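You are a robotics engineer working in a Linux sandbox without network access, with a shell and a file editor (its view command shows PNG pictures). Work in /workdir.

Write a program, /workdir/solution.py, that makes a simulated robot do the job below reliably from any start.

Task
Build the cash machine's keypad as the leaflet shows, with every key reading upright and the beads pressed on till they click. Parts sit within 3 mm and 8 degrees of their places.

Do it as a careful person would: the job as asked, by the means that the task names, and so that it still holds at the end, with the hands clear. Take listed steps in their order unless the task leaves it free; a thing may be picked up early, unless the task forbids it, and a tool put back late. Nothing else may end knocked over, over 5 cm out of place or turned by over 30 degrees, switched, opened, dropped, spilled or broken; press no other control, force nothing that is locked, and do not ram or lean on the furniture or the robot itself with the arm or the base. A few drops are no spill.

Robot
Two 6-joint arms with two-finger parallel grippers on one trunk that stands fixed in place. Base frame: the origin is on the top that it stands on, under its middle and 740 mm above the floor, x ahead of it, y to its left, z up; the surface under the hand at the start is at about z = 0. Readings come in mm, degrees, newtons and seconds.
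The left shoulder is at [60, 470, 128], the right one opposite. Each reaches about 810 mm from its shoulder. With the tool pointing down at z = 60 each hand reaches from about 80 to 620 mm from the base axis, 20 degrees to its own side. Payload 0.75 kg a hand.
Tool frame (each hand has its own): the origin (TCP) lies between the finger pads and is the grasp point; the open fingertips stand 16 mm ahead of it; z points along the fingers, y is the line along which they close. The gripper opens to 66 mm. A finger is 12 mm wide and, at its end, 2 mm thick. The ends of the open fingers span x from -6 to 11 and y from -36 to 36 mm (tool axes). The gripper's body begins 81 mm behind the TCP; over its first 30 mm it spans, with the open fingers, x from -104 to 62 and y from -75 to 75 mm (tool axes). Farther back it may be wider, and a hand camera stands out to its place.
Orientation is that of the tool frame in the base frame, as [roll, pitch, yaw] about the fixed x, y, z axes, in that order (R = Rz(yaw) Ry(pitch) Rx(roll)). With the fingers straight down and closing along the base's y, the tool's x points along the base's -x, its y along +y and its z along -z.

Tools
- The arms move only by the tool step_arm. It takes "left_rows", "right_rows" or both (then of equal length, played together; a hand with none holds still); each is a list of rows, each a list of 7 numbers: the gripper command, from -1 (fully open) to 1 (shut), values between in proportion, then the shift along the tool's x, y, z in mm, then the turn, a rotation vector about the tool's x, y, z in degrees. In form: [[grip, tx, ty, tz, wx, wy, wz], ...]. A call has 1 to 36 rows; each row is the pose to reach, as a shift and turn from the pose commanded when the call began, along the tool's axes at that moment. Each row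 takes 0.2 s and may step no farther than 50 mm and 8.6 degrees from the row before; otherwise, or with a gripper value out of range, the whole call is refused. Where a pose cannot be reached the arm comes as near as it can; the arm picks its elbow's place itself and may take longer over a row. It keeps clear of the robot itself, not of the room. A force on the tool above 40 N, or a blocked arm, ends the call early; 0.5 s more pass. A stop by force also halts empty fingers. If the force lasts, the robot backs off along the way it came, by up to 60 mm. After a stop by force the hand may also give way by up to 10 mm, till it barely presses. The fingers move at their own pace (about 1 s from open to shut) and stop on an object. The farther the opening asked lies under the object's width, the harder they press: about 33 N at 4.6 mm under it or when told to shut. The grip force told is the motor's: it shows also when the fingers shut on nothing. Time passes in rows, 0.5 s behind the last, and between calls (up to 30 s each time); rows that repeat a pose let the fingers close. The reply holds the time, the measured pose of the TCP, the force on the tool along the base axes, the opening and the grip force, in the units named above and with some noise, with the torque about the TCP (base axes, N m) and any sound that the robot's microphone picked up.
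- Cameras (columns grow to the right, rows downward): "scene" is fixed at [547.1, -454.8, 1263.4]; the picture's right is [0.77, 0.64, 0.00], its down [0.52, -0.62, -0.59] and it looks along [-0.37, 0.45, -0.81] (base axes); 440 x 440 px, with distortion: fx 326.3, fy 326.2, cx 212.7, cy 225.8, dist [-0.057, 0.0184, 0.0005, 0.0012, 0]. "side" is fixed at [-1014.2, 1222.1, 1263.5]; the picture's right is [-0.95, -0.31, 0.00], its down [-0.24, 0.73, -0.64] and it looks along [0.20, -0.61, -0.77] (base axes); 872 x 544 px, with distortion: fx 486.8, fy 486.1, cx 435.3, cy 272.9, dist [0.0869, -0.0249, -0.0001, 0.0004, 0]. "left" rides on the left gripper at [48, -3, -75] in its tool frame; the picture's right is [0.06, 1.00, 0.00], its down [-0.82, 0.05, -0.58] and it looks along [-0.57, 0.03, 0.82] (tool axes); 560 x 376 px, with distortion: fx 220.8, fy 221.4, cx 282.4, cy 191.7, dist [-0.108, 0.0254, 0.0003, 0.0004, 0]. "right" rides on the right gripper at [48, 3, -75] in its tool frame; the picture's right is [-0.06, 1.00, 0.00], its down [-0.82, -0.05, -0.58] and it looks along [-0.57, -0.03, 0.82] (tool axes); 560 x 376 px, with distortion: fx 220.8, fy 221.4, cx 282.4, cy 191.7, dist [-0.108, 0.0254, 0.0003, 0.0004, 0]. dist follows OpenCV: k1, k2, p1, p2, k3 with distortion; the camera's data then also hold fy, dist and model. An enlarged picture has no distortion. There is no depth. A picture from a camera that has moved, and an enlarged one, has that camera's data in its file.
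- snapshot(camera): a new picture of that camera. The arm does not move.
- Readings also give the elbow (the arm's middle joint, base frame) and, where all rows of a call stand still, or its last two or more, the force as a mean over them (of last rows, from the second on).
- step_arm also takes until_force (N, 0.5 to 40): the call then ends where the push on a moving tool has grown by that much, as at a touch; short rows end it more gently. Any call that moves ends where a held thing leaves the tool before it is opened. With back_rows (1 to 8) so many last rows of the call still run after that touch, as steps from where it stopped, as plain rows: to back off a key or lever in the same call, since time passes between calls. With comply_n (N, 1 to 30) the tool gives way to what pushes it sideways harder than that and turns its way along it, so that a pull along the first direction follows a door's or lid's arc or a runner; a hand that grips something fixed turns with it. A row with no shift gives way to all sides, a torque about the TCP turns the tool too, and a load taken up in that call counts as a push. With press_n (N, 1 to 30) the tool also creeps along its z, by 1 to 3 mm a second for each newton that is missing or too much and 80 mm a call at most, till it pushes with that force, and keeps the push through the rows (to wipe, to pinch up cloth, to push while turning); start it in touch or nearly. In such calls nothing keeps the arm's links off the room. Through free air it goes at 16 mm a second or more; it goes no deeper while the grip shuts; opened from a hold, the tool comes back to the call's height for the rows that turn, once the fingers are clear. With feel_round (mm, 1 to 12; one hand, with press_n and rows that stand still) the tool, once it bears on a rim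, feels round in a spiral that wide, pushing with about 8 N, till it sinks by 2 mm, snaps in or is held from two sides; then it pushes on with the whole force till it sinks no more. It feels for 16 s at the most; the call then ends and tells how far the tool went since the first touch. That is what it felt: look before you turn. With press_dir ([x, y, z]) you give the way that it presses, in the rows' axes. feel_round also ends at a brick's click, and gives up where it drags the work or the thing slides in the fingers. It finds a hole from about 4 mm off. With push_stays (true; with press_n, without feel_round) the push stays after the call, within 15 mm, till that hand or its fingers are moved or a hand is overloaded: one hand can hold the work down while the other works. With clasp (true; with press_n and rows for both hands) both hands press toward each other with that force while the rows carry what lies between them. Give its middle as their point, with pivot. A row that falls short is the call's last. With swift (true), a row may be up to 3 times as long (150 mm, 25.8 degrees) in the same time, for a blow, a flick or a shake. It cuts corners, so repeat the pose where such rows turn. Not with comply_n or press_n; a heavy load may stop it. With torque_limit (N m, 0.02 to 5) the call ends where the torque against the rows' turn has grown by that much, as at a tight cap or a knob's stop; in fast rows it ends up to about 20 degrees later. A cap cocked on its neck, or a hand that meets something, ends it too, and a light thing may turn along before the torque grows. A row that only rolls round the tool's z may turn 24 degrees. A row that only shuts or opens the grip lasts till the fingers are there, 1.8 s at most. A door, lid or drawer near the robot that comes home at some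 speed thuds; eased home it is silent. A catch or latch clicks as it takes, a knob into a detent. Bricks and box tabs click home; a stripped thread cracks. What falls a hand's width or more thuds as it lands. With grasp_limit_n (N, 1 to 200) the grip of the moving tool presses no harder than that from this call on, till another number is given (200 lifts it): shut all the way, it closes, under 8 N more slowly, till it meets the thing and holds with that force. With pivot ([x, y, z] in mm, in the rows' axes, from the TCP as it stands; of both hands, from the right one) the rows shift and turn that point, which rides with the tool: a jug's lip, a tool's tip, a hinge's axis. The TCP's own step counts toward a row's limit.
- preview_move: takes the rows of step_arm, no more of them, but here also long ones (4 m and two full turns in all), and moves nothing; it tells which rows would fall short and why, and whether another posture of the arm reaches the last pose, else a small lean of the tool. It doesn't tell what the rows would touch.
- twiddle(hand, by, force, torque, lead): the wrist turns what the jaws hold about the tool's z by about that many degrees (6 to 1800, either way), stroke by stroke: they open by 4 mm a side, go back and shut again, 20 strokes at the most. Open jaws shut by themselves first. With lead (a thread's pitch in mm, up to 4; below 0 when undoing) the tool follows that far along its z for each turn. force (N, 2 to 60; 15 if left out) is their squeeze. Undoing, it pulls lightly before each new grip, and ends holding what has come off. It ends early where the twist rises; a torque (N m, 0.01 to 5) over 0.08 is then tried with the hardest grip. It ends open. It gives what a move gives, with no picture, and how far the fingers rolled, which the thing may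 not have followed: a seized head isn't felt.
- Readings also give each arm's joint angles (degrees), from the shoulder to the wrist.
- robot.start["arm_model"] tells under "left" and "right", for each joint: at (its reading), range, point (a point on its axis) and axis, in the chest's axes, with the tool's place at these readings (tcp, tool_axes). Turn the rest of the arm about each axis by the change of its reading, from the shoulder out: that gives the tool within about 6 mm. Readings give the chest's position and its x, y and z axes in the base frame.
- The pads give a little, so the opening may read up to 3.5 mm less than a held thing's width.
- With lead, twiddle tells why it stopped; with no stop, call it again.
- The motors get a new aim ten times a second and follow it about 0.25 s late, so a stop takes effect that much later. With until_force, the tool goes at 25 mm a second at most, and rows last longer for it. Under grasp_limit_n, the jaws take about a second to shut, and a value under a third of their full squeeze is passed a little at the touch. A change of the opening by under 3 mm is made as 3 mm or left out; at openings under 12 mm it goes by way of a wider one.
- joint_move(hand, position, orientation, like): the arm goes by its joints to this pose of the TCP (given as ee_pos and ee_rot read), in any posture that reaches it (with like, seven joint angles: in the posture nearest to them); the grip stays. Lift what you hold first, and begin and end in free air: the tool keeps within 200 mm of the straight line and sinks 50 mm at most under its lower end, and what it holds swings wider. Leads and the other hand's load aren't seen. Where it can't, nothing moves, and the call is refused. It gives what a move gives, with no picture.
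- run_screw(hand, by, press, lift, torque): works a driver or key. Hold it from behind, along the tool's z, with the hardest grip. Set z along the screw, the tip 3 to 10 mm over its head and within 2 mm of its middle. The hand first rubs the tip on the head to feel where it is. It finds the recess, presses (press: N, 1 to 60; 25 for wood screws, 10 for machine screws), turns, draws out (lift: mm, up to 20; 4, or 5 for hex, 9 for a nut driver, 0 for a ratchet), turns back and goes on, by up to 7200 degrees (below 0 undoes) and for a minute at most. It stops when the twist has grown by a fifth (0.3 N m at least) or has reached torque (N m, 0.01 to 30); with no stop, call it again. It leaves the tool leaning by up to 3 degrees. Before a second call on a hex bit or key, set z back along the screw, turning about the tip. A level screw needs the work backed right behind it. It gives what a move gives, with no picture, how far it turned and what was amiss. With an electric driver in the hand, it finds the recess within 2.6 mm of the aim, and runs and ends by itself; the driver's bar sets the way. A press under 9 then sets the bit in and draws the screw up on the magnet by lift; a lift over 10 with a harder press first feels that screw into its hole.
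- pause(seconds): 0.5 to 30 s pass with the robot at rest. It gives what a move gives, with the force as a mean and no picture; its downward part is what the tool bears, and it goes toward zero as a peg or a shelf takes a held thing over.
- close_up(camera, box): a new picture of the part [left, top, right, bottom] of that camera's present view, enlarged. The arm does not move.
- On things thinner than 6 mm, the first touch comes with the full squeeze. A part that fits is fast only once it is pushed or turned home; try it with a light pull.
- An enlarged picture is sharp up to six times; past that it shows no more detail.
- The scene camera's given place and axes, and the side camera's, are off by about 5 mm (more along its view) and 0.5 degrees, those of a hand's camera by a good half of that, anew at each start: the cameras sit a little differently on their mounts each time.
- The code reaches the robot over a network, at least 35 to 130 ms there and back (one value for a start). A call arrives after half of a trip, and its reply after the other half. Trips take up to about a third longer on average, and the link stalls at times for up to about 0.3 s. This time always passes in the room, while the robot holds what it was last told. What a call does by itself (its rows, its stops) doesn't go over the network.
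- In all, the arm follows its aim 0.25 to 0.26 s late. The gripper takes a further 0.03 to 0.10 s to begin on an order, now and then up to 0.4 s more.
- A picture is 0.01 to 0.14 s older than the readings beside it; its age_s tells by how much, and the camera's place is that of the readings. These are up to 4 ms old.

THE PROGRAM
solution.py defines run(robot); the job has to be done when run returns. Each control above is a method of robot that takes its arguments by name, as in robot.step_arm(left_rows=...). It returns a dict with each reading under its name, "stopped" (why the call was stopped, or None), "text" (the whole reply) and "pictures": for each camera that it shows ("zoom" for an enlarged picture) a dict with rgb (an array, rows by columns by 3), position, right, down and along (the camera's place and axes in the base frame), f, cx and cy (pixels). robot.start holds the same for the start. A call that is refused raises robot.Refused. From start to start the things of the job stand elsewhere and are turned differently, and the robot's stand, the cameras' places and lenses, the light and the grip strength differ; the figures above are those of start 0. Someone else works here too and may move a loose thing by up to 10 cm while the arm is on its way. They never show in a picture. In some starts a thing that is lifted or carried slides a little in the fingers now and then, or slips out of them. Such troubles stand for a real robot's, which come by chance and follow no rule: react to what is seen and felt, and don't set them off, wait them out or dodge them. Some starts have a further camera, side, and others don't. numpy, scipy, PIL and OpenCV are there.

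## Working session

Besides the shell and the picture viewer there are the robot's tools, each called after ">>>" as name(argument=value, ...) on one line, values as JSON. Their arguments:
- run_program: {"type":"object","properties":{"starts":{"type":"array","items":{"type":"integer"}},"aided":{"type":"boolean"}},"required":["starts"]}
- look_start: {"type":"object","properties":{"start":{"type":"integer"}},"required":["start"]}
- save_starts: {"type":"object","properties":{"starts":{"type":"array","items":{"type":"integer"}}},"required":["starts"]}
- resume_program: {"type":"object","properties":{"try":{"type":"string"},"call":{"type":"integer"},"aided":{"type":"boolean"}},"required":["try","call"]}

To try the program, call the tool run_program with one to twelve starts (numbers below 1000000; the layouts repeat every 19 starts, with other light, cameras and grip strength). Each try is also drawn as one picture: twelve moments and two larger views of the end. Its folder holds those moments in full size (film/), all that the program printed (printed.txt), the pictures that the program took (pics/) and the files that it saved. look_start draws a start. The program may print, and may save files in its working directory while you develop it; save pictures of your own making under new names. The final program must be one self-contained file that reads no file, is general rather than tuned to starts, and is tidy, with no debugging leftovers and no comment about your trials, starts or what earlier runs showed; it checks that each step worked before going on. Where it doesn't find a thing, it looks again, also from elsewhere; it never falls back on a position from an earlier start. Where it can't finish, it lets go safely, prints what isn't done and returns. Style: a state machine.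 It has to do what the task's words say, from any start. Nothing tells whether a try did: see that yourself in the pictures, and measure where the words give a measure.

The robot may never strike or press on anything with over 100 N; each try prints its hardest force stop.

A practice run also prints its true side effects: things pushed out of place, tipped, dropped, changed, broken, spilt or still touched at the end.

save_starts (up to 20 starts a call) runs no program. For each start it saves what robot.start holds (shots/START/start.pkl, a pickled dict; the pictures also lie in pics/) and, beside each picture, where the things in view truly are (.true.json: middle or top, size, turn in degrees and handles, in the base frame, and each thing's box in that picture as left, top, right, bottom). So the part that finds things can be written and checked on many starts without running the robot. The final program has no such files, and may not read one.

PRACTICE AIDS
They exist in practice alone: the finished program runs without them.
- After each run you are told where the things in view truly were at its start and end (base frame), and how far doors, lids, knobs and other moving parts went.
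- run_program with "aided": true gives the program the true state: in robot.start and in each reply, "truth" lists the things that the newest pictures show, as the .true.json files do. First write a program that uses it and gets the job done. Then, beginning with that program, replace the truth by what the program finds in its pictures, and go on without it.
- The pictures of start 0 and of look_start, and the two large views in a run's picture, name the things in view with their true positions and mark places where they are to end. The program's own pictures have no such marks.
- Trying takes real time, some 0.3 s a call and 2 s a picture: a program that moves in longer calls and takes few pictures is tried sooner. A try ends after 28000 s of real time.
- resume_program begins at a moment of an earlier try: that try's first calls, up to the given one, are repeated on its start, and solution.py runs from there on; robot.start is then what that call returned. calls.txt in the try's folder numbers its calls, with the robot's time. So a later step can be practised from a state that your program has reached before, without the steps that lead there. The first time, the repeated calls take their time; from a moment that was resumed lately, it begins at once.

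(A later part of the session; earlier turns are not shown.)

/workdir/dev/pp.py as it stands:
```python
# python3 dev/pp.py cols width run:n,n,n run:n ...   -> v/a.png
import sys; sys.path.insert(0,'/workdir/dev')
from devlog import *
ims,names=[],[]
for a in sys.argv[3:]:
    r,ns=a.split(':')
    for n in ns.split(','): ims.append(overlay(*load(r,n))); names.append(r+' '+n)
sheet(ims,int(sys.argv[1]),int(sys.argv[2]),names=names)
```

>>> run_program(starts=[217,13,14,15,16,18,31,36,45,49])

```text
start 217: the program ran to its end; ended at 1274 s after 883 calls; force stops 0; side effects: none; picture: runs/029_start217/film.png
truly, at the start (base frame, mm): push switch middle [509.0, 51.0, 11.0], turned -163.0 degrees; spring stick middle [449.0, -13.0, 16.0], turned -2.0 degrees; key frame middle [400.0, -365.0, 23.0], turned -90.0 degrees; number one key middle [325.0, 186.0, 19.0], turned 82.0 degrees; number two key middle [252.0, -250.0, 19.0], turned 68.0 degrees; number three key middle [490.0, 217.0, 19.0], turned -137.0 degrees; number four key middle [236.0, 129.0, 19.0], turned 98.0 degrees; number five key middle [231.0, -346.0, 19.0], turned -92.0 degrees; number six key middle [191.0, 52.0, 13.0], turned 6.0 degrees; number seven key middle [141.0, -304.0, 11.0], turned 16.0 degrees; number eight key middle [261.0, 238.0, 19.0], turned 41.0 degrees; number nine key middle [520.0, -88.0, 13.0], turned -12.0 degrees; cancel key middle [378.0, 245.0, 19.0], turned 0.0 degrees; confirm key middle [209.0, -441.0, 17.0], turned -81.0 degrees; red bead middle [508.0, -178.0, 8.0], turned -148.0 degrees; red bead middle [465.0, -210.0, 16.0], turned -167.0 degrees
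truly, at the end (base frame, mm): push switch middle [299.0, -165.0, 22.0], turned 0.0 degrees; spring stick middle [329.0, -165.0, 22.0], turned -90.0 degrees; key frame middle [331.0, -109.0, 35.0], turned -90.0 degrees; number one key middle [369.0, -43.0, 43.0], turned -90.0 degrees; number two key middle [369.0, -81.0, 43.0], turned -90.0 degrees; number three key middle [369.0, -119.0, 43.0], turned -90.0 degrees; number four key middle [331.0, -43.0, 43.0], turned -90.0 degrees; number five key middle [331.0, -81.0, 43.0], turned -90.0 degrees; number six key middle [331.0, -119.0, 43.0], turned -90.0 degrees; number seven key middle [293.0, -43.0, 43.0], turned -90.0 degrees; number eight key middle [293.0, -81.0, 43.0], turned -90.0 degrees; number nine key middle [293.0, -119.0, 43.0], turned -90.0 degrees; cancel key middle [363.0, -165.0, 41.0], turned -90.0 degrees; confirm key middle [306.0, -164.0, 41.0], turned -90.0 degrees; red bead middle [331.0, -201.0, 46.0], turned 164.0 degrees; red bead middle [393.0, -19.0, 46.0], turned -127.0 degrees
The keypad is built.

start 13: the program ran to its end; ended at 1461 s after 1066 calls; force stops 0; side effects: none; picture: runs/029_start13/film.png
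truly, at the start (base frame, mm): push switch middle [354.0, 42.0, 16.0], turned -174.0 degrees; spring stick middle [406.0, 115.0, 16.0], turned -90.0 degrees; key frame middle [400.0, -365.0, 23.0], turned -90.0 degrees; number one key middle [314.0, 291.0, 15.0], turned 34.0 degrees; number two key middle [160.0, -334.0, 11.0], turned 56.0 degrees; number three key middle [326.0, 126.0, 19.0], turned 179.0 degrees; number four key middle [504.0, 212.0, 16.0], turned 52.0 degrees; number five key middle [199.0, -472.0, 11.0], turned -87.0 degrees; number six key middle [432.0, 253.0, 19.0], turned -139.0 degrees; number seven key middle [200.0, -213.0, 14.0], turned 51.0 degrees; number eight key middle [233.0, 145.0, 19.0], turned -86.0 degrees; number nine key middle [479.0, 24.0, 19.0], turned 59.0 degrees; cancel key middle [339.0, 189.0, 19.0], turned -118.0 degrees; confirm key middle [210.0, -428.0, 17.0], turned -86.0 degrees; red bead middle [509.0, -63.0, 8.0], turned 95.0 degrees; red bead middle [510.0, -160.0, 8.0], turned -178.0 degrees
truly, at the end (base frame, mm): push switch middle [299.0, -165.0, 22.0], turned -90.0 degrees; spring stick middle [329.0, -165.0, 22.0], turned -90.0 degrees; key frame middle [330.0, -110.0, 35.0], turned -90.0 degrees; number one key middle [368.0, -44.0, 43.0], turned -90.0 degrees; number two key middle [368.0, -82.0, 43.0], turned -90.0 degrees; number three key middle [368.0, -120.0, 43.0], turned -90.0 degrees; number four key middle [330.0, -43.0, 43.0], turned -90.0 degrees; number five key middle [330.0, -81.0, 43.0], turned -90.0 degrees; number six key middle [330.0, -119.0, 43.0], turned -90.0 degrees; number seven key middle [292.0, -43.0, 43.0], turned -90.0 degrees; number eight key middle [292.0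, -81.0, 43.0], turned -90.0 degrees; number nine key middle [292.0, -119.0, 43.0], turned -90.0 degrees; cancel key middle [360.0, -166.0, 41.0], turned -90.0 degrees; confirm key middle [305.0, -165.0, 41.0], turned -90.0 degrees; red bead middle [330.0, -201.0, 46.0], turned -2.0 degrees; red bead middle [269.0, -19.0, 46.0], turned 38.0 degrees
Trouble at switch: the fingers sit too low on the switch
Trouble at switch: chaos
Trouble at bead 3: chaos
Trouble at 3: chaos
Trouble at 5: chaos
Trouble at 5: chaos
The keypad is built.

start 14: the program ran to its end; ended at 1724 s after 1136 calls; force stops 0; side effects: none; picture: runs/029_start14/film.png
truly, at the start (base frame, mm): push switch middle [403.0, 34.0, 16.0], turned -155.0 degrees; spring stick middle [469.0, 137.0, 16.0], turned -177.0 degrees; key frame middle [400.0, -365.0, 23.0], turned -90.0 degrees; number one key middle [325.0, 74.0, 19.0], turned -177.0 degrees; number two key middle [131.0, -216.0, 11.0], turned -38.0 degrees; number three key middle [410.0, 183.0, 19.0], turned 103.0 degrees; number four key middle [220.0, 79.0, 19.0], turned 23.0 degrees; number five key middle [246.0, -455.0, 19.0], turned 132.0 degrees; number six key middle [189.0, 118.0, 13.0], turned 20.0 degrees; number seven key middle [292.0, -252.0, 19.0], turned 127.0 degrees; number eight key middle [198.0, 171.0, 14.0], turned 117.0 degrees; number nine key middle [441.0, -159.0, 19.0], turned -96.0 degrees; cancel key middle [458.0, 287.0, 17.0], turned -179.0 degrees; confirm key middle [207.0, -356.0, 17.0], turned 147.0 degrees; red bead middle [508.0, -51.0, 8.0], turned -86.0 degrees; red bead middle [486.0, 29.0, 16.0], turned 72.0 degrees
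truly, at the end (base frame, mm): push switch middle [299.0, -166.0, 22.0], turned 180.0 degrees; spring stick middle [330.0, -165.0, 22.0], turned -90.0 degrees; key frame middle [330.0, -110.0, 35.0], turned -90.0 degrees; number one key middle [369.0, -44.0, 43.0], turned -90.0 degrees; number two key middle [369.0, -82.0, 43.0], turned -90.0 degrees; number three key middle [368.0, -120.0, 43.0], turned -90.0 degrees; number four key middle [331.0, -44.0, 43.0], turned -90.0 degrees; number five key middle [331.0, -81.0, 43.0], turned -90.0 degrees; number six key middle [331.0, -119.0, 43.0], turned -90.0 degrees; number seven key middle [293.0, -43.0, 43.0], turned -90.0 degrees; number eight key middle [292.0, -82.0, 43.0], turned -90.0 degrees; number nine key middle [293.0, -119.0, 43.0], turned -90.0 degrees; cancel key middle [362.0, -165.0, 41.0], turned -90.0 degrees; confirm key middle [305.0, -166.0, 41.0], turned -90.0 degrees; red bead middle [331.0, -202.0, 46.0], turned -24.0 degrees; red bead middle [269.0, -20.0, 46.0], turned 70.0 degrees
Trouble at stick: the fingers did not close on the stick
Trouble at frame: chaos
Trouble at bead 1: chaos
Trouble at bead 3: chaos
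Trouble at 5: chaos
Trouble at 7: chaos
The keypad is built.

start 15: the program ran to its end; ended at 1564 s after 1026 calls; force stops 0; side effects: none; picture: runs/029_start15/film.png
truly, at the start (base frame, mm): push switch middle [508.0, 143.0, 11.0], turned -72.0 degrees; spring stick middle [406.0, 165.0, 16.0], turned -90.0 degrees; key frame middle [400.0, -315.0, 23.0], turned -90.0 degrees; number one key middle [441.0, 303.0, 19.0], turned -90.0 degrees; number two key middle [149.0, -125.0, 11.0], turned -19.0 degrees; number three key middle [228.0, 251.0, 19.0], turned 129.0 degrees; number four key middle [389.0, 298.0, 19.0], turned 102.0 degrees; number five key middle [327.0, -445.0, 19.0], turned 167.0 degrees; number six key middle [297.0, 323.0, 19.0], turned -146.0 degrees; number seven key middle [201.0, -155.0, 11.0], turned 90.0 degrees; number eight key middle [219.0, 79.0, 19.0], turned 60.0 degrees; number nine key middle [451.0, 117.0, 19.0], turned 109.0 degrees; cancel key middle [298.0, 231.0, 19.0], turned 130.0 degrees; confirm key middle [199.0, -373.0, 16.0], turned -72.0 degrees; red bead middle [430.0, 51.0, 16.0], turned 122.0 degrees; red bead middle [446.0, -88.0, 16.0], turned -149.0 degrees
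truly, at the end (base frame, mm): push switch middle [298.0, -116.0, 22.0], turned -90.0 degrees; spring stick middle [329.0, -116.0, 22.0], turned -90.0 degrees; key frame middle [331.0, -61.0, 35.0], turned -90.0 degrees; number one key middle [369.0, 6.0, 43.0], turned -90.0 degrees; number two key middle [369.0, -32.0, 43.0], turned -90.0 degrees; number three key middle [369.0, -71.0, 43.0], turned -90.0 degrees; number four key middle [331.0, 6.0, 43.0], turned -90.0 degrees; number five key middle [331.0, -32.0, 43.0], turned -90.0 degrees; number six key middle [331.0, -70.0, 43.0], turned -90.0 degrees; number seven key middle [294.0, 6.0, 43.0], turned -90.0 degrees; number eight key middle [293.0, -33.0, 43.0], turned -90.0 degrees; number nine key middle [293.0, -70.0, 43.0], turned -90.0 degrees; cancel key middle [362.0, -117.0, 41.0], turned -90.0 degrees; confirm key middle [306.0, -117.0, 41.0], turned -90.0 degrees; red bead middle [392.0, 30.0, 46.0], turned -158.0 degrees; red bead middle [268.0, 30.0, 46.0], turned -157.0 degrees
Trouble at switch: chaos
Trouble at stick: chaos
Trouble at 1: chaos
Trouble at 1: chaos
Trouble at 1: chaos
The keypad is built.

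start 16: the program ran to its end; ended at 2431 s after 1529 calls; force stops 0; side effects: none; picture: runs/029_start16/film.png
truly, at the start (base frame, mm): push switch middle [358.0, 78.0, 16.0], turned 46.0 degrees; spring stick middle [447.0, 54.0, 16.0], turned 12.0 degrees; key frame middle [350.0, -365.0, 23.0], turned -90.0 degrees; number one key middle [308.0, 295.0, 11.0], turned 94.0 degrees; number two key middle [97.0, -212.0, 11.0], turned 75.0 degrees; number three key middle [435.0, 140.0, 19.0], turned -89.0 degrees; number four key middle [380.0, 125.0, 19.0], turned 46.0 degrees; number five key middle [173.0, -398.0, 19.0], turned 119.0 degrees; number six key middle [365.0, 271.0, 19.0], turned -23.0 degrees; number seven key middle [120.0, -312.0, 11.0], turned 88.0 degrees; number eight key middle [352.0, 213.0, 19.0], turned -153.0 degrees; number nine key middle [291.0, 108.0, 19.0], turned 165.0 degrees; cancel key middle [455.0, 242.0, 16.0], turned -61.0 degrees; confirm key middle [229.0, -376.0, 19.0], turned -23.0 degrees; red bead middle [427.0, -119.0, 16.0], turned 138.0 degrees; red bead middle [297.0, -240.0, 16.0], turned -92.0 degrees
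truly, at the end (base frame, mm): push switch middle [248.0, -166.0, 22.0], turned -90.0 degrees; spring stick middle [279.0, -166.0, 22.0], turned -91.0 degrees; key frame middle [281.0, -109.0, 35.0], turned -90.0 degrees; number one key middle [320.0, -43.0, 43.0], turned -90.0 degrees; number two key middle [319.0, -80.0, 43.0], turned -90.0 degrees; number three key middle [320.0, -118.0, 43.0], turned -91.0 degrees; number four key middle [282.0, -43.0, 43.0], turned -90.0 degrees; number five key middle [282.0, -80.0, 43.0], turned -90.0 degrees; number six key middle [282.0, -119.0, 43.0], turned -90.0 degrees; number seven key middle [243.0, -42.0, 43.0], turned -90.0 degrees; number eight key middle [244.0, -81.0, 43.0], turned -90.0 degrees; number nine key middle [244.0, -118.0, 43.0], turned -90.0 degrees; cancel key middle [312.0, -164.0, 41.0], turned -90.0 degrees; confirm key middle [257.0, -164.0, 41.0], turned -90.0 degrees; red bead middle [343.0, -20.0, 46.0], turned -158.0 degrees; red bead middle [219.0, -19.0, 46.0], turned -67.0 degrees
Trouble at stick: chaos
Trouble at bead 1: chaos
Trouble at 3: chaos
Trouble at 3: chaos
Trouble at 3: chaos
The keypad is built.

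start 18: the program ran to its end; ended at 1833 s after 1204 calls; force stops 0; side effects: none; picture: runs/029_start18/film.png
truly, at the start (base frame, mm): push switch middle [508.0, -11.0, 11.0], turned -83.0 degrees; spring stick middle [407.0, 215.0, 16.0], turned -90.0 degrees; key frame middle [400.0, -265.0, 23.0], turned -90.0 degrees; number one key middle [250.0, 167.0, 19.0], turned -111.0 degrees; number two key middle [216.0, -83.0, 19.0], turned 136.0 degrees; number three key middle [277.0, 283.0, 19.0], turned 65.0 degrees; number four key middle [480.0, 317.0, 19.0], turned 31.0 degrees; number five key middle [241.0, -302.0, 19.0], turned -93.0 degrees; number six key middle [305.0, 358.0, 19.0], turned 81.0 degrees; number seven key middle [140.0, -59.0, 11.0], turned -58.0 degrees; number eight key middle [493.0, 259.0, 19.0], turned 136.0 degrees; number nine key middle [521.0, 20.0, 13.0], turned 79.0 degrees; cancel key middle [357.0, 269.0, 19.0], turned 38.0 degrees; confirm key middle [248.0, -382.0, 19.0], turned -109.0 degrees; red bead middle [440.0, 161.0, 16.0], turned 118.0 degrees; red bead middle [487.0, 188.0, 16.0], turned 0.0 degrees
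truly, at the end (base frame, mm): spring stick middle [329.0, -66.0, 22.0], turned -90.0 degrees; key frame middle [331.0, -11.0, 35.0], turned -90.0 degrees; number one key middle [369.0, 55.0, 43.0], turned -90.0 degrees; number two key middle [370.0, 17.0, 43.0], turned -90.0 degrees; number three key middle [370.0, -22.0, 43.0], turned -90.0 degrees; number four key middle [332.0, 55.0, 43.0], turned -90.0 degrees; number five key middle [331.0, 17.0, 43.0], turned -90.0 degrees; number six key middle [331.0, -21.0, 43.0], turned -88.0 degrees; number seven key middle [294.0, 54.0, 43.0], turned -90.0 degrees; number eight key middle [293.0, 16.0, 43.0], turned -90.0 degrees; number nine key middle [294.0, -21.0, 43.0], turned -90.0 degrees; cancel key middle [362.0, -67.0, 41.0], turned -90.0 degrees; confirm key middle [306.0, -68.0, 41.0], turned -90.0 degrees; red bead middle [269.0, 79.0, 46.0], turned -68.0 degrees; red bead middle [331.0, -103.0, 46.0], turned 51.0 degrees; red bead middle [393.0, 79.0, 46.0], turned 171.0 degrees
Trouble at switch: chaos
Trouble at frame: chaos
Trouble at bead 3: chaos
Trouble at 5: chaos
Trouble at confirm: chaos
The keypad is built.

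start 31: the program ran to its end; ended at 1320 s after 843 calls; force stops 2, the hardest at 48 N; side effects: none; picture: runs/029_start31/film.png
truly, at the start (base frame, mm): push switch middle [474.0, -188.0, 16.0], turned 159.0 degrees; spring stick middle [407.0, 115.0, 16.0], turned -90.0 degrees; key frame middle [400.0, -365.0, 23.0], turned -90.0 degrees; number one key middle [502.0, 167.0, 16.0], turned -32.0 degrees; number two key middle [128.0, -173.0, 11.0], turned -97.0 degrees; number three key middle [271.0, 251.0, 19.0], turned -174.0 degrees; number four key middle [351.0, 154.0, 19.0], turned 82.0 degrees; number five key middle [193.0, -466.0, 13.0], turned -87.0 degrees; number six key middle [441.0, 276.0, 19.0], turned 6.0 degrees; number seven key middle [205.0, -332.0, 15.0], turned 60.0 degrees; number eight key middle [277.0, 58.0, 19.0], turned -147.0 degrees; number nine key middle [355.0, 67.0, 19.0], turned -164.0 degrees; cancel key middle [322.0, 234.0, 19.0], turned -162.0 degrees; confirm key middle [265.0, -336.0, 19.0], turned -179.0 degrees; red bead middle [484.0, 67.0, 16.0], turned -89.0 degrees; red bead middle [451.0, 57.0, 16.0], turned 46.0 degrees
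truly, at the end (base frame, mm): push switch middle [384.0, -368.0, 34.0], turned -142.0 degrees; spring stick middle [407.0, 115.0, 16.0], turned -90.0 degrees; key frame middle [400.0, -365.0, 23.0], turned -90.0 degrees; number one key middle [566.0, 202.0, 11.0], turned -16.0 degrees; number two key middle [128.0, -173.0, 11.0], turned -97.0 degrees; number three key middle [271.0, 251.0, 19.0], turned -174.0 degrees; number four key middle [351.0, 154.0, 19.0], turned 82.0 degrees; number five key middle [193.0, -466.0, 13.0], turned -87.0 degrees; number six key middle [441.0, 276.0, 19.0], turned 6.0 degrees; number seven key middle [205.0, -332.0, 15.0], turned 60.0 degrees; number eight key middle [277.0, 58.0, 19.0], turned -147.0 degrees; number nine key middle [355.0, 67.0, 19.0], turned -164.0 degrees; cancel key middle [322.0, 234.0, 19.0], turned -162.0 degrees; confirm key middle [265.0, -336.0, 19.0], turned -179.0 degrees; red bead middle [484.0, 67.0, 16.0], turned -89.0 degrees; red bead middle [451.0, 57.0, 16.0], turned 46.0 degrees
Trouble at switch: chaos
Trouble at switch: a move of the right arm was cut short
Trouble at switch: a move of the right arm was cut short
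Trouble at switch: chaos
Not done: switch, stick, frame, bead 1, bead 2, bead 3, 1, 2, 3, 4, 5, 6, 7, 8, 9, confirm, cancel

start 36: the program ran to its end; ended at 1399 s after 928 calls; force stops 0; side effects: none; picture: runs/029_start36/film.png
truly, at the start (base frame, mm): push switch middle [403.0, -45.0, 16.0], turned 149.0 degrees; spring stick middle [357.0, 215.0, 16.0], turned -90.0 degrees; key frame middle [350.0, -265.0, 23.0], turned -90.0 degrees; number one key middle [182.0, 125.0, 19.0], turned 48.0 degrees; number two key middle [241.0, -155.0, 19.0], turned 106.0 degrees; number three key middle [158.0, 199.0, 16.0], turned 134.0 degrees; number four key middle [224.0, 283.0, 19.0], turned -176.0 degrees; number five key middle [187.0, -312.0, 19.0], turned -59.0 degrees; number six key middle [204.0, 359.0, 19.0], turned 110.0 degrees; number seven key middle [94.0, -88.0, 11.0], turned -55.0 degrees; number eight key middle [253.0, 365.0, 19.0], turned -49.0 degrees; number nine key middle [322.0, 146.0, 19.0], turned 159.0 degrees; cancel key middle [158.0, 311.0, 17.0], turned 78.0 degrees; confirm key middle [162.0, -250.0, 18.0], turned -91.0 degrees; red bead middle [383.0, -87.0, 16.0], turned -20.0 degrees; red bead middle [467.0, 67.0, 8.0], turned 96.0 degrees
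truly, at the end (base frame, mm): push switch middle [249.0, -65.0, 22.0], turned 90.0 degrees; spring stick middle [279.0, -67.0, 22.0], turned -89.0 degrees; key frame middle [281.0, -9.0, 35.0], turned -90.0 degrees; number one key middle [319.0, 57.0, 43.0], turned -90.0 degrees; number two key middle [319.0, 19.0, 43.0], turned -90.0 degrees; number three key middle [319.0, -19.0, 43.0], turned -90.0 degrees; number four key middle [281.0, 57.0, 43.0], turned -90.0 degrees; number five key middle [281.0, 19.0, 43.0], turned -90.0 degrees; number six key middle [281.0, -20.0, 43.0], turned -90.0 degrees; number seven key middle [244.0, 57.0, 43.0], turned -90.0 degrees; number eight key middle [243.0, 19.0, 43.0], turned -90.0 degrees; number nine key middle [243.0, -19.0, 43.0], turned -90.0 degrees; cancel key middle [312.0, -66.0, 41.0], turned -90.0 degrees; confirm key middle [256.0, -64.0, 41.0], turned -90.0 degrees; red bead middle [280.0, -102.0, 46.0], turned -25.0 degrees; red bead middle [219.0, 80.0, 46.0], turned -158.0 degrees
Trouble at frame: chaos
Trouble at frame: chaos
Trouble at 3: chaos
Trouble at 5: chaos
Trouble at 5: chaos
The keypad is built.

start 45: the program ran to its end; ended at 1556 s after 1086 calls; force stops 0; side effects: none; picture: runs/029_start45/film.png
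truly, at the start (base frame, mm): push switch middle [484.0, -167.0, 16.0], turned 130.0 degrees; spring stick middle [498.0, 70.0, 16.0], turned 163.0 degrees; key frame middle [400.0, -365.0, 23.0], turned -90.0 degrees; number one key middle [393.0, 128.0, 19.0], turned 4.0 degrees; number two key middle [138.0, -289.0, 11.0], turned -32.0 degrees; number three key middle [205.0, 167.0, 15.0], turned 16.0 degrees; number four key middle [407.0, 230.0, 19.0], turned 113.0 degrees; number five key middle [266.0, -446.0, 19.0], turned 42.0 degrees; number six key middle [456.0, 185.0, 19.0], turned -50.0 degrees; number seven key middle [67.0, -132.0, 11.0], turned -152.0 degrees; number eight key middle [209.0, 83.0, 17.0], turned -131.0 degrees; number nine key middle [446.0, -233.0, 19.0], turned 72.0 degrees; cancel key middle [238.0, 286.0, 17.0], turned 164.0 degrees; confirm key middle [203.0, -478.0, 16.0], turned -150.0 degrees; red bead middle [351.0, 47.0, 16.0], turned 140.0 degrees; red bead middle [487.0, -100.0, 16.0], turned 86.0 degrees
truly, at the end (base frame, mm): push switch middle [299.0, -165.0, 22.0], turned 90.0 degrees; spring stick middle [329.0, -166.0, 22.0], turned -90.0 degrees; key frame middle [330.0, -109.0, 35.0], turned -90.0 degrees; number one key middle [368.0, -43.0, 43.0], turned -90.0 degrees; number two key middle [368.0, -81.0, 43.0], turned -90.0 degrees; number three key middle [368.0, -119.0, 43.0], turned -90.0 degrees; number four key middle [330.0, -43.0, 43.0], turned -90.0 degrees; number five key middle [330.0, -81.0, 43.0], turned -90.0 degrees; number six key middle [329.0, -119.0, 43.0], turned -90.0 degrees; number seven key middle [291.0, -43.0, 43.0], turned -90.0 degrees; number eight key middle [291.0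, -81.0, 43.0], turned -90.0 degrees; number nine key middle [291.0, -119.0, 43.0], turned -90.0 degrees; cancel key middle [360.0, -164.0, 41.0], turned -90.0 degrees; confirm key middle [305.0, -166.0, 41.0], turned -90.0 degrees; red bead middle [269.0, -20.0, 46.0], turned 157.0 degrees; red bead middle [393.0, -20.0, 46.0], turned 123.0 degrees
Trouble at switch: chaos
Trouble at stick: the fingers sit too low on the stick
Trouble at 1: chaos
Trouble at 1: chaos
Trouble at 3: chaos
Trouble at 5: chaos
The keypad is built.

start 49: the program ran to its end; ended at 1739 s after 1158 calls; force stops 0; side effects: none; picture: runs/029_start49/film.png
truly, at the start (base frame, mm): push switch middle [388.0, -172.0, 16.0], turned -164.0 degrees; spring stick middle [359.0, 148.0, 16.0], turned -90.0 degrees; key frame middle [350.0, -315.0, 23.0], turned -90.0 degrees; number one key middle [280.0, 322.0, 19.0], turned -66.0 degrees; number two key middle [89.0, -213.0, 11.0], turned 88.0 degrees; number three key middle [420.0, 252.0, 19.0], turned 95.0 degrees; number four key middle [190.0, 296.0, 19.0], turned 158.0 degrees; number five key middle [220.0, -431.0, 19.0], turned 153.0 degrees; number six key middle [190.0, 175.0, 19.0], turned 37.0 degrees; number seven key middle [239.0, -252.0, 19.0], turned 133.0 degrees; number eight key middle [311.0, 201.0, 19.0], turned -70.0 degrees; number nine key middle [427.0, 51.0, 19.0], turned 11.0 degrees; cancel key middle [260.0, 172.0, 19.0], turned -21.0 degrees; confirm key middle [155.0, -348.0, 16.0], turned -159.0 degrees; red bead middle [466.0, -95.0, 8.0], turned 73.0 degrees; red bead middle [457.0, -133.0, 8.0], turned 66.0 degrees
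truly, at the end (base frame, mm): push switch middle [249.0, -116.0, 22.0], turned 180.0 degrees; spring stick middle [279.0, -116.0, 22.0], turned -90.0 degrees; key frame middle [281.0, -59.0, 35.0], turned -90.0 degrees; number one key middle [319.0, 6.0, 43.0], turned -90.0 degrees; number two key middle [319.0, -31.0, 43.0], turned -90.0 degrees; number three key middle [319.0, -70.0, 43.0], turned -90.0 degrees; number four key middle [281.0, 7.0, 43.0], turned -90.0 degrees; number five key middle [281.0, -32.0, 43.0], turned -90.0 degrees; number six key middle [281.0, -70.0, 43.0], turned -90.0 degrees; number seven key middle [243.0, 7.0, 43.0], turned -90.0 degrees; number eight key middle [243.0, -31.0, 43.0], turned -90.0 degrees; number nine key middle [243.0, -70.0, 43.0], turned -90.0 degrees; cancel key middle [313.0, -115.0, 41.0], turned -90.0 degrees; confirm key middle [256.0, -115.0, 41.0], turned -90.0 degrees; red bead middle [280.0, -152.0, 46.0], turned 172.0 degrees; red bead middle [218.0, 30.0, 46.0], turned -141.0 degrees
Trouble at frame: chaos
Trouble at bead 1: chaos
Trouble at 1: chaos
Trouble at 3: chaos
Trouble at 7: chaos
Trouble at confirm: a move of the right arm was cut short
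Trouble at confirm: a move of the right arm was cut short
The keypad is built.
```

```bash
cd /workdir; cat runs/029_start*/log.txt | grep berth | awk '{c[$2" "$3]++} END{for(k in c) print k,c[k]}'; grep -c BLOCKED runs/029_start*/log.txt | tr '\n' ' '; echo; grep -h BLOCKED runs/029_start*/log.txt | head -20; for s in 31 49 13 14 45; do echo "#### $s"; grep -nE "TROUBLE|NO MOVE|CHAOS|STOPPED|END|BLOCKED" runs/029_start$s/log.txt | grep -v "TROUBLE chaos" | cut -c1-150; done
```

```text
15 30 32
12 28 1944
runs/029_start13/log.txt:1 runs/029_start14/log.txt:0 runs/029_start15/log.txt:1 runs/029_start16/log.txt:1 runs/029_start18/log.txt:0 runs/029_start217/log.txt:0 runs/029_start31/log.txt:0 runs/029_start36/log.txt:1 runs/029_start45/log.txt:1 runs/029_start49/log.txt:0 
   BLOCKED [0.2 -0.1 0.1 1.1 1.7 4.7]
   BLOCKED [-0.4 0.3 0.0 -1.5 -0.9 -4.8]
   BLOCKED [-0.5 0.2 0.1 -0.7 -1.2 5.3]
   BLOCKED [-0.4 -0.2 0.0 0.0 -0.6 4.1]
   BLOCKED [0.4 0.3 -0.0 -0.5 0.3 -6.9]
#### 31
212:CHAOS drop switch [400.2 -171.0 66.5]
275:   STOPPED stopped in row 5 (right hand): the force on the tool passed its limit at 45 N (the readings are from after the stop); the commanded pos
277:TROUBLE a move of the right arm was cut short
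354:   STOPPED stopped in row 4 (right hand): the force on the tool passed its limit at 48 N (the readings are from after the stop); the commanded pos
356:TROUBLE a move of the right arm was cut short
425:CHAOS drop switch [377.9 -385.8 73.2]
652:NO MOVE switch []
862:NO MOVE switch []
1052:NO MOVE switch []
1238:NO MOVE switch []
1448:NO MOVE switch []
1455:END calls 843 t 1320.10 MB 330
#### 49
417:CHAOS drop frame [355.8 -279.1 76.2]
565:CHAOS drop bead [326.4 86.0 58.5]
850:CHAOS drop key [307.9 283.5 64.4]
975:CHAOS drop key [419.8 143.8 71.5]
1232:CHAOS drop key [222.8 -151.6 76.0]
1451:TROUBLE a move of the right arm was cut short
1464:TROUBLE a move of the right arm was cut short
1718:END calls 1158 t 1738.70 MB 434
#### 13
192:   BLOCKED [0.2 -0.1 0.1 1.1 1.7 4.7]
201:TROUBLE the fingers sit too low on the switch
241:CHAOS drop switch [326.1 -97.2 70.1]
649:CHAOS drop bead [316.4 -228.0 74.5]
861:CHAOS drop key [319.6 -4.8 78.0]
1043:CHAOS drop confirm [226.1 -391.7 67.7]
1076:CHAOS drop key [350.4 -304.1 66.3]
1622:END calls 1066 t 1461.00 MB 327
#### 14
287:TROUBLE the fingers did not close on the stick
477:CHAOS drop frame [384.8 -193.9 80.6]
563:CHAOS drop bead [420.1 -18.6 74.8]
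739:CHAOS drop bead [485.9 -6.7 61.4]
1127:CHAOS drop key [355.9 -122.6 85.0]
1359:CHAOS drop key [275.7 -107.8 75.6]
1780:END calls 1136 t 1723.90 MB 439
#### 45
191:CHAOS drop switch [461.0 -161.5 56.6]
283:TROUBLE the fingers sit too low on the stick
564:CHAOS drop key [401.2 106.1 66.7]
613:CHAOS drop key [295.0 65.5 66.0]
1000:CHAOS drop key [305.2 34.4 60.2]
1103:   BLOCKED [0.4 0.3 -0.0 -0.5 0.3 -6.9]
1141:CHAOS drop key [362.3 -168.9 81.9]
1672:END calls 1086 t 1556.00 MB 242
```

```bash
cd /workdir; f(){ sed -n $2p runs/029_start$1/log.txt | grep -vE "berth|pic " | cut -c1-${3:-130}; echo; }; f 13 180,203; f 45 262,284; f 14 268,288; f 49 1432,1466 330
```

```text
   err left 0 12 [4.6 -6.2 0.6 -4.3 -1.6 2.9] [-0.5 0.4 2.1]
   err right 0 18 [4.4 6.8 -4.5 -6.5 5.0 5.5] [-2.6 0.6 -5.0]
   glance right True [0.1 0.0 -0.1 -0.1 -0.7 0.5] [57.0 45.0 52.0 11.0 75.0 -38.0]
   refit switch 0.87 1.00 0.94 [-0.0 -0.0 0.2 -0.2 0.0 -0.0]
   err right 0 3 [0.5 3.2 -6.5 -4.5 7.5 0.4] [0.4 -0.7 -0.2]
   err right 0 4 [-1.5 3.4 -0.2 -2.2 0.8 -2.3] [1.5 -1.8 -3.6]
   err right 0 2 [-0.9 2.9 -5.4 -1.0 2.3 -0.3] [1.6 0.3 -0.2]
   err right 0 2 [-0.7 1.9 2.0 -1.0 -0.6 -0.2] [0.4 -1.4 -3.2]
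   err right 0 2 [0.2 -0.6 10.1 -0.3 -7.2 0.3] [-1.0 -1.6 -4.8]
   BLOCKED [0.2 -0.1 0.1 1.1 1.7 4.7]
   at grasp [-0.2 0.1 -0.1 -1.1 -1.7 -4.7]
   shut 18.70 20.00
   err right 0 4 [-0.1 -5.1 3.5 -0.1 -1.5 -1.8] [-0.0 -0.3 3.3]
   glance right True [0.0 0.0 -0.0 0.2 -0.1 0.2] [57.0 46.0 52.0 12.0 72.0 -39.0]
   refit switch 0.94 1.00 0.93 [-0.1 0.6 0.4 -0.0 -0.4 -0.4]
   in hand [-0.7 -0.2 -0.2 -1.8 -0.1 -4.1]
== SEAT switch call 135 t 186 cpu 33
TROUBLE the fingers sit too low on the switch
== RECOVER switch call 135 t 186 cpu 33
   recover 18.70 [355.6 41.6 39.8]

 move stick right final cost 44.89 lean -30.00 29.98 gaps 7 5 caution 1.00
== PICK stick call 172 t 249 cpu 35
   err right 0 30 [0.8 7.3 0.6 0.7 -0.7 -1.0] [-1.4 0.1 -8.4]
   glance right True [0.0 0.0 -0.0 -0.3 -0.2 0.2] [44.0 47.0 54.0 19.0 55.0 -37.0]
   refit stick 1.00 0.94 0.99 [-0.0 -0.0 -0.0 -0.2 -0.1 0.0]
   err right 0 3 [-0.3 3.6 -1.8 0.8 4.4 -1.3] [-0.9 -0.7 -3.4]
   err right 0 4 [-1.0 0.5 1.4 -0.4 2.1 -0.5] [-0.0 -1.7 -1.8]
   err right 0 2 [-0.0 0.4 -4.9 -3.2 3.7 3.5] [1.0 0.0 2.0]
   err right 0 2 [0.7 -0.0 -1.9 -2.3 -2.3 3.8] [1.0 1.0 1.4]
   err right 0 2 [1.1 -1.3 3.4 1.2 -0.9 -2.4] [-1.7 0.4 -0.6]
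   err right 0 2 [0.8 4.1 -6.9 -1.7 2.8 2.1] [0.4 1.2 -0.6]
   at grasp [-0.1 -0.0 0.0 0.4 1.2 -0.6]
   shut 17.10 18
   err right 0 4 [-0.2 -1.4 -2.6 0.4 4.5 0.4] [-0.2 -0.1 2.8]
   glance right True [-0.0 -0.0 0.0 0.3 0.2 0.3] [45.0 52.0 45.0 18.0 58.0 -35.0]
   unslid 0.97 0.94 [-0.2 -0.0 -0.4 0.1 0.3 0.5]
   in hand [0.2 0.1 0.3 0.2 0.0 -1.4]
== SEAT stick call 187 t 272 cpu 36
TROUBLE the fingers sit too low on the stick
== RECOVER stick call 187 t 272 cpu 36

== CHOOSE stick call 176 t 273 cpu 41
 move stick right final cost 3.43 lean 0.00 0.00 gaps 7 5 caution 1.00
== PICK stick call 176 t 273 cpu 41
   err left 0 17 [10.9 -8.1 5.9 -11.0 -4.6 9.8] [-1.8 0.8 -0.2]
   err right 0 17 [1.8 5.5 0.3 -2.4 2.9 0.5] [-1.5 -1.2 -5.4]
   glance right True [-0.0 -0.0 -0.0 0.1 -0.1 -0.0] [66.0 44.0 53.0 4.0 84.0 161.0]
   refit stick 0.99 0.58 0.00 [0.0 0.0 0.1 -0.5 2.2 0.0]
   err right 0 3 [-0.1 8.0 -0.9 -1.0 1.1 -0.2] [-0.0 -1.2 -7.2]
   err right 0 2 [0.1 1.7 -1.1 -0.6 0.4 -0.1] [0.2 0.1 -1.0]
   err right 0 4 [0.3 2.0 -1.6 -1.3 0.0 0.9] [0.3 0.3 -1.2]
   err right 0 2 [-0.1 0.6 1.6 -0.3 -1.3 0.1] [0.1 -0.4 -1.4]
   err right 0 2 [-0.1 -1.0 -2.9 -0.4 1.5 0.4] [0.6 0.8 2.4]
   err right 0 2 [0.0 6.1 -0.5 -0.0 0.6 0.3] [-0.4 -0.9 -5.6]
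   err right 0 2 [0.2 -0.3 1.3 -1.0 -1.4 0.6] [0.2 -0.1 -0.4]
   at grasp [0.0 -0.1 -0.0 0.2 -0.1 -0.4]
   shut 0.00 18
TROUBLE the fingers did not close on the stick
== RECOVER stick call 190 t 298 cpu 42

== CHECK 9 call 965 t 1556 cpu 226
   glance left True [-0.0 -0.0 0.1 -0.1 -0.1 0.2] [-70.0 50.0 37.0 -2.0 94.0 -161.0]
   plate 0.95 0.12 [0.1 0.0 0.1 -0.3 -0.1 0.2]
   refit key 0.98 1.00 1.00 [-0.2 0.4 0.3 -0.3 -0.5 0.2]
CHECK 9 0 [-0.2 0.4 0.3 -0.3 -0.5 0.2]
== CHOOSE 9 call 967 t 1556 cpu 227
 move confirm right final cost 26.33 lean 20.00 6.83 gaps 7 7 caution 1.00
== PICK confirm call 977 t 1556 cpu 227
   err left 0 17 [13.0 -5.0 3.7 -14.1 -0.7 14.5] [-1.6 0.5 0.2]
   err right 0 7 [-3.2 0.1 -1.2 1.9 -2.5 -4.6] [1.1 1.1 0.4]
   glance right True [0.0 0.0 -0.0 0.3 0.0 0.0] [56.0 -25.0 146.0 -4.0 64.0 39.0]
   refit confirm 0.99 1.00 0.99 [0.3 0.0 -0.8 -0.5 -0.1 -0.3]
   read confirm 0.93
   err right 0 4 [-1.0 0.1 0.0 0.5 -3.1 -0.6] [0.6 0.8 -0.1]
TROUBLE a move of the right arm was cut short
== RECOVER confirm call 984 t 1569 cpu 228
   err right 0 6 [-4.1 1.9 5.5 0.2 -2.8 -4.7] [-0.6 -2.9 -3.0]
== CHOOSE confirm call 985 t 1572 cpu 228
 move confirm right final cost 51.47 lean 20.00 6.55 gaps 7 7 caution 1.00
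== PICK confirm call 997 t 1572 cpu 229
   err right 0 2 [-0.2 6.1 1.4 -1.9 0.0 0.5] [-0.3 -1.6 -2.3]
   glance right True [0.0 0.0 -0.0 -0.1 0.2 0.2] [56.0 -25.0 147.0 -4.0 64.0 40.0]
   refit confirm 1.00 1.00 0.99 [-0.2 -0.4 -0.1 0.0 -0.1 -0.2]
   read confirm 0.94
   err right 0 4 [-1.3 5.1 -0.0 -0.2 -1.0 0.8] [0.1 -0.5 -1.5]
TROUBLE a move of the right arm was cut short
== RECOVER confirm call 1003 t 1580 cpu 229
   err right 0 6 [1.9 -3.0 9.2 -1.4 -3.6 0.2] [-2.3 -3.3 -3.1]
```

```bash
cd /workdir; f(){ sed -n $2p runs/029_start$1/log.txt | grep -vE "berth|glance" | cut -c1-${3:-130}; echo; }; f 31 212,285;  grep -n "found key 1" runs/029_start31/log.txt; grep -n "refit stick 0.99 0.58" -A1 runs/029_start14/log.txt
```

```text
CHAOS drop switch [400.2 -171.0 66.5]
TROUBLE chaos
== RECOVER switch call 144 t 215 cpu 36
   recover 0.00 [400.4 -171.2 66.6]
   err right 0 7 [-1.1 2.1 -1.1 -0.5 1.0 -0.7] [0.8 -0.6 -1.2]
 identify [400.3 -171.2 42.0]
   err right 0 5 [-0.2 -1.1 0.7 0.6 -1.2 -0.8] [0.1 0.1 0.6]
      pic 25 call 150
   err right 0 44 [-0.5 3.0 -2.7 -1.0 3.2 -1.8] [0.4 -0.7 -1.0]
      pic 26 call 155
   shapes []
   err right 0 22 [1.4 -1.4 -2.6 -1.9 1.6 1.5] [0.3 1.2 2.8]
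      pic 27 call 159
   shapes []
   err right 0 35 [-0.1 0.7 -1.1 0.1 3.2 2.7] [-0.5 -0.4 0.2]
   err right 0 44 [1.0 -1.2 3.4 -1.0 -4.2 0.4] [-0.4 0.4 -0.7]
   err right 0 23 [0.4 -2.8 1.9 0.6 -1.5 -0.8] [-0.6 0.0 1.1]
   fallen switch [0.94, 0.94, 0.94, 0.94, 0.93, 0.93]
   traced 0.93 0.94 [445.3 -179.9 16.9]
      pic 28 call 172
  found switch switch [445.3 -179.9 17.0] yaw 56.79 tilt 180.00
== CHOOSE switch call 172 t 268 cpu 48
 move switch right [286.5 -483.9 18.0] cost 88.86 lean 140.00 40.00 gaps 7 7 caution 0.00
== PICK switch call 189 t 268 cpu 53
   err right 0 10 [-0.4 -1.1 3.6 3.3 1.1 -3.8] [-1.7 0.0 -0.0]
   refit switch 0.94 1.00 0.24 [-0.0 -0.0 -0.5 -0.2 0.1 -0.0]
      pic 29 call 193
   err right 0 4 [0.6 3.9 -1.5 2.2 0.2 -1.3] [0.0 1.0 -2.0]
   err right 0 4 [-2.0 1.7 -2.8 0.3 4.5 -1.9] [0.7 -0.7 0.3]
   at grasp [0.2 0.1 0.2 0.7 -0.7 0.3]
   shut 18.90 20.00
   err right 0 4 [0.2 0.9 -1.1 -0.4 1.2 1.7] [-0.1 0.2 -0.2]
   plate 0.73 0.46 [0.1 -0.4 -0.4 2.2 -0.6 0.8]
      pic 30 call 198
   refit switch 0.93 1.00 0.26 [-0.1 -0.2 -0.7 0.2 -0.0 -0.2]
      pic 31 call 199
   in hand [0.5 0.3 0.4 -0.4 -0.0 0.9]
== STAGE switch call 199 t 294 cpu 54
   err right 0 2 [-0.4 -1.5 2.9 2.3 1.2 -4.1] [-1.4 -0.2 0.4]
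   err right 0 35 [-4.7 -2.4 5.7 7.8 3.2 -8.6] [-1.2 1.7 1.2]
   err right 0 6 [5.3 -8.1 -2.1 10.4 5.8 7.3] [4.3 2.8 5.8]
   plate 0.00 0.00 [0.0 0.0 0.0 0.0 0.0 0.0]
      pic 32 call 204
   refit switch 0.91 1.00 0.42 [0.1 -0.1 0.8 0.1 0.1 0.1]
      pic 33 call 205
   in hand [1.1 0.4 -0.1 -0.3 0.2 1.0]
   STOPPED stopped in row 5 (right hand): the force on the tool passed its limit at 45 N (the readings are from after the stop); t
   TEXT ['stops so far: 1, the hardest at 45 N', 'stopped in row 5 (right hand): the force on the tool passed its limit at 45 N (t
TROUBLE a move of the right arm was cut short
== RECOVER switch call 206 t 308 cpu 54
   TEXT ['stops so far: 1, the hardest at 45 N']
   recover 18.90 [294.2 -481.0 42.5]
   TEXT ['stops so far: 1, the hardest at 45 N']
   err right 0 4 [-1.7 2.3 2.5 -0.9 0.3 -6.7] [-1.8 0.4 -1.4]
   plate 0.00 0.00 [0.0 0.0 0.0 0.0 0.0 0.0]
      pic 34 call 209

182:  found key 1 [503.8 162.5 16.7] yaw 61.53 tilt 27.28
523:  found key 1 [568.1 198.0 10.5] yaw 73.57 tilt 0.00
276:   refit stick 0.99 0.58 0.00 [0.0 0.0 0.1 -0.5 2.2 0.0]
277-      pic 32 call 181
```

```bash
cd /workdir; python3 dev/pp.py 4 330 029_start31:25,26,28,29,31,32,33 029_start14:32; sed -n 285,430p runs/029_start31/log.txt | grep -E "^==| move|found|TROUBLE|CHAOS" | cut -c1-150
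```

```text
== CHOOSE switch call 221 t 332 cpu 55
 move switch right [266.5 -463.9 18.0] cost 88.83 lean 140.00 39.96 gaps 7 7 caution 0.00
== PICK switch call 226 t 332 cpu 60
== STAGE switch call 236 t 346 cpu 61
TROUBLE a move of the right arm was cut short
== RECOVER switch call 243 t 361 cpu 62
== CHOOSE switch call 258 t 384 cpu 63
 move switch right [266.5 -443.9 18.0] cost 89.29 lean 140.00 39.95 gaps 7 7 caution 0.00
== PICK switch call 263 t 384 cpu 67
== STAGE switch call 273 t 398 cpu 68
CHAOS drop switch [377.9 -385.8 73.2]
TROUBLE chaos
== RECOVER switch call 277 t 407 cpu 68
```

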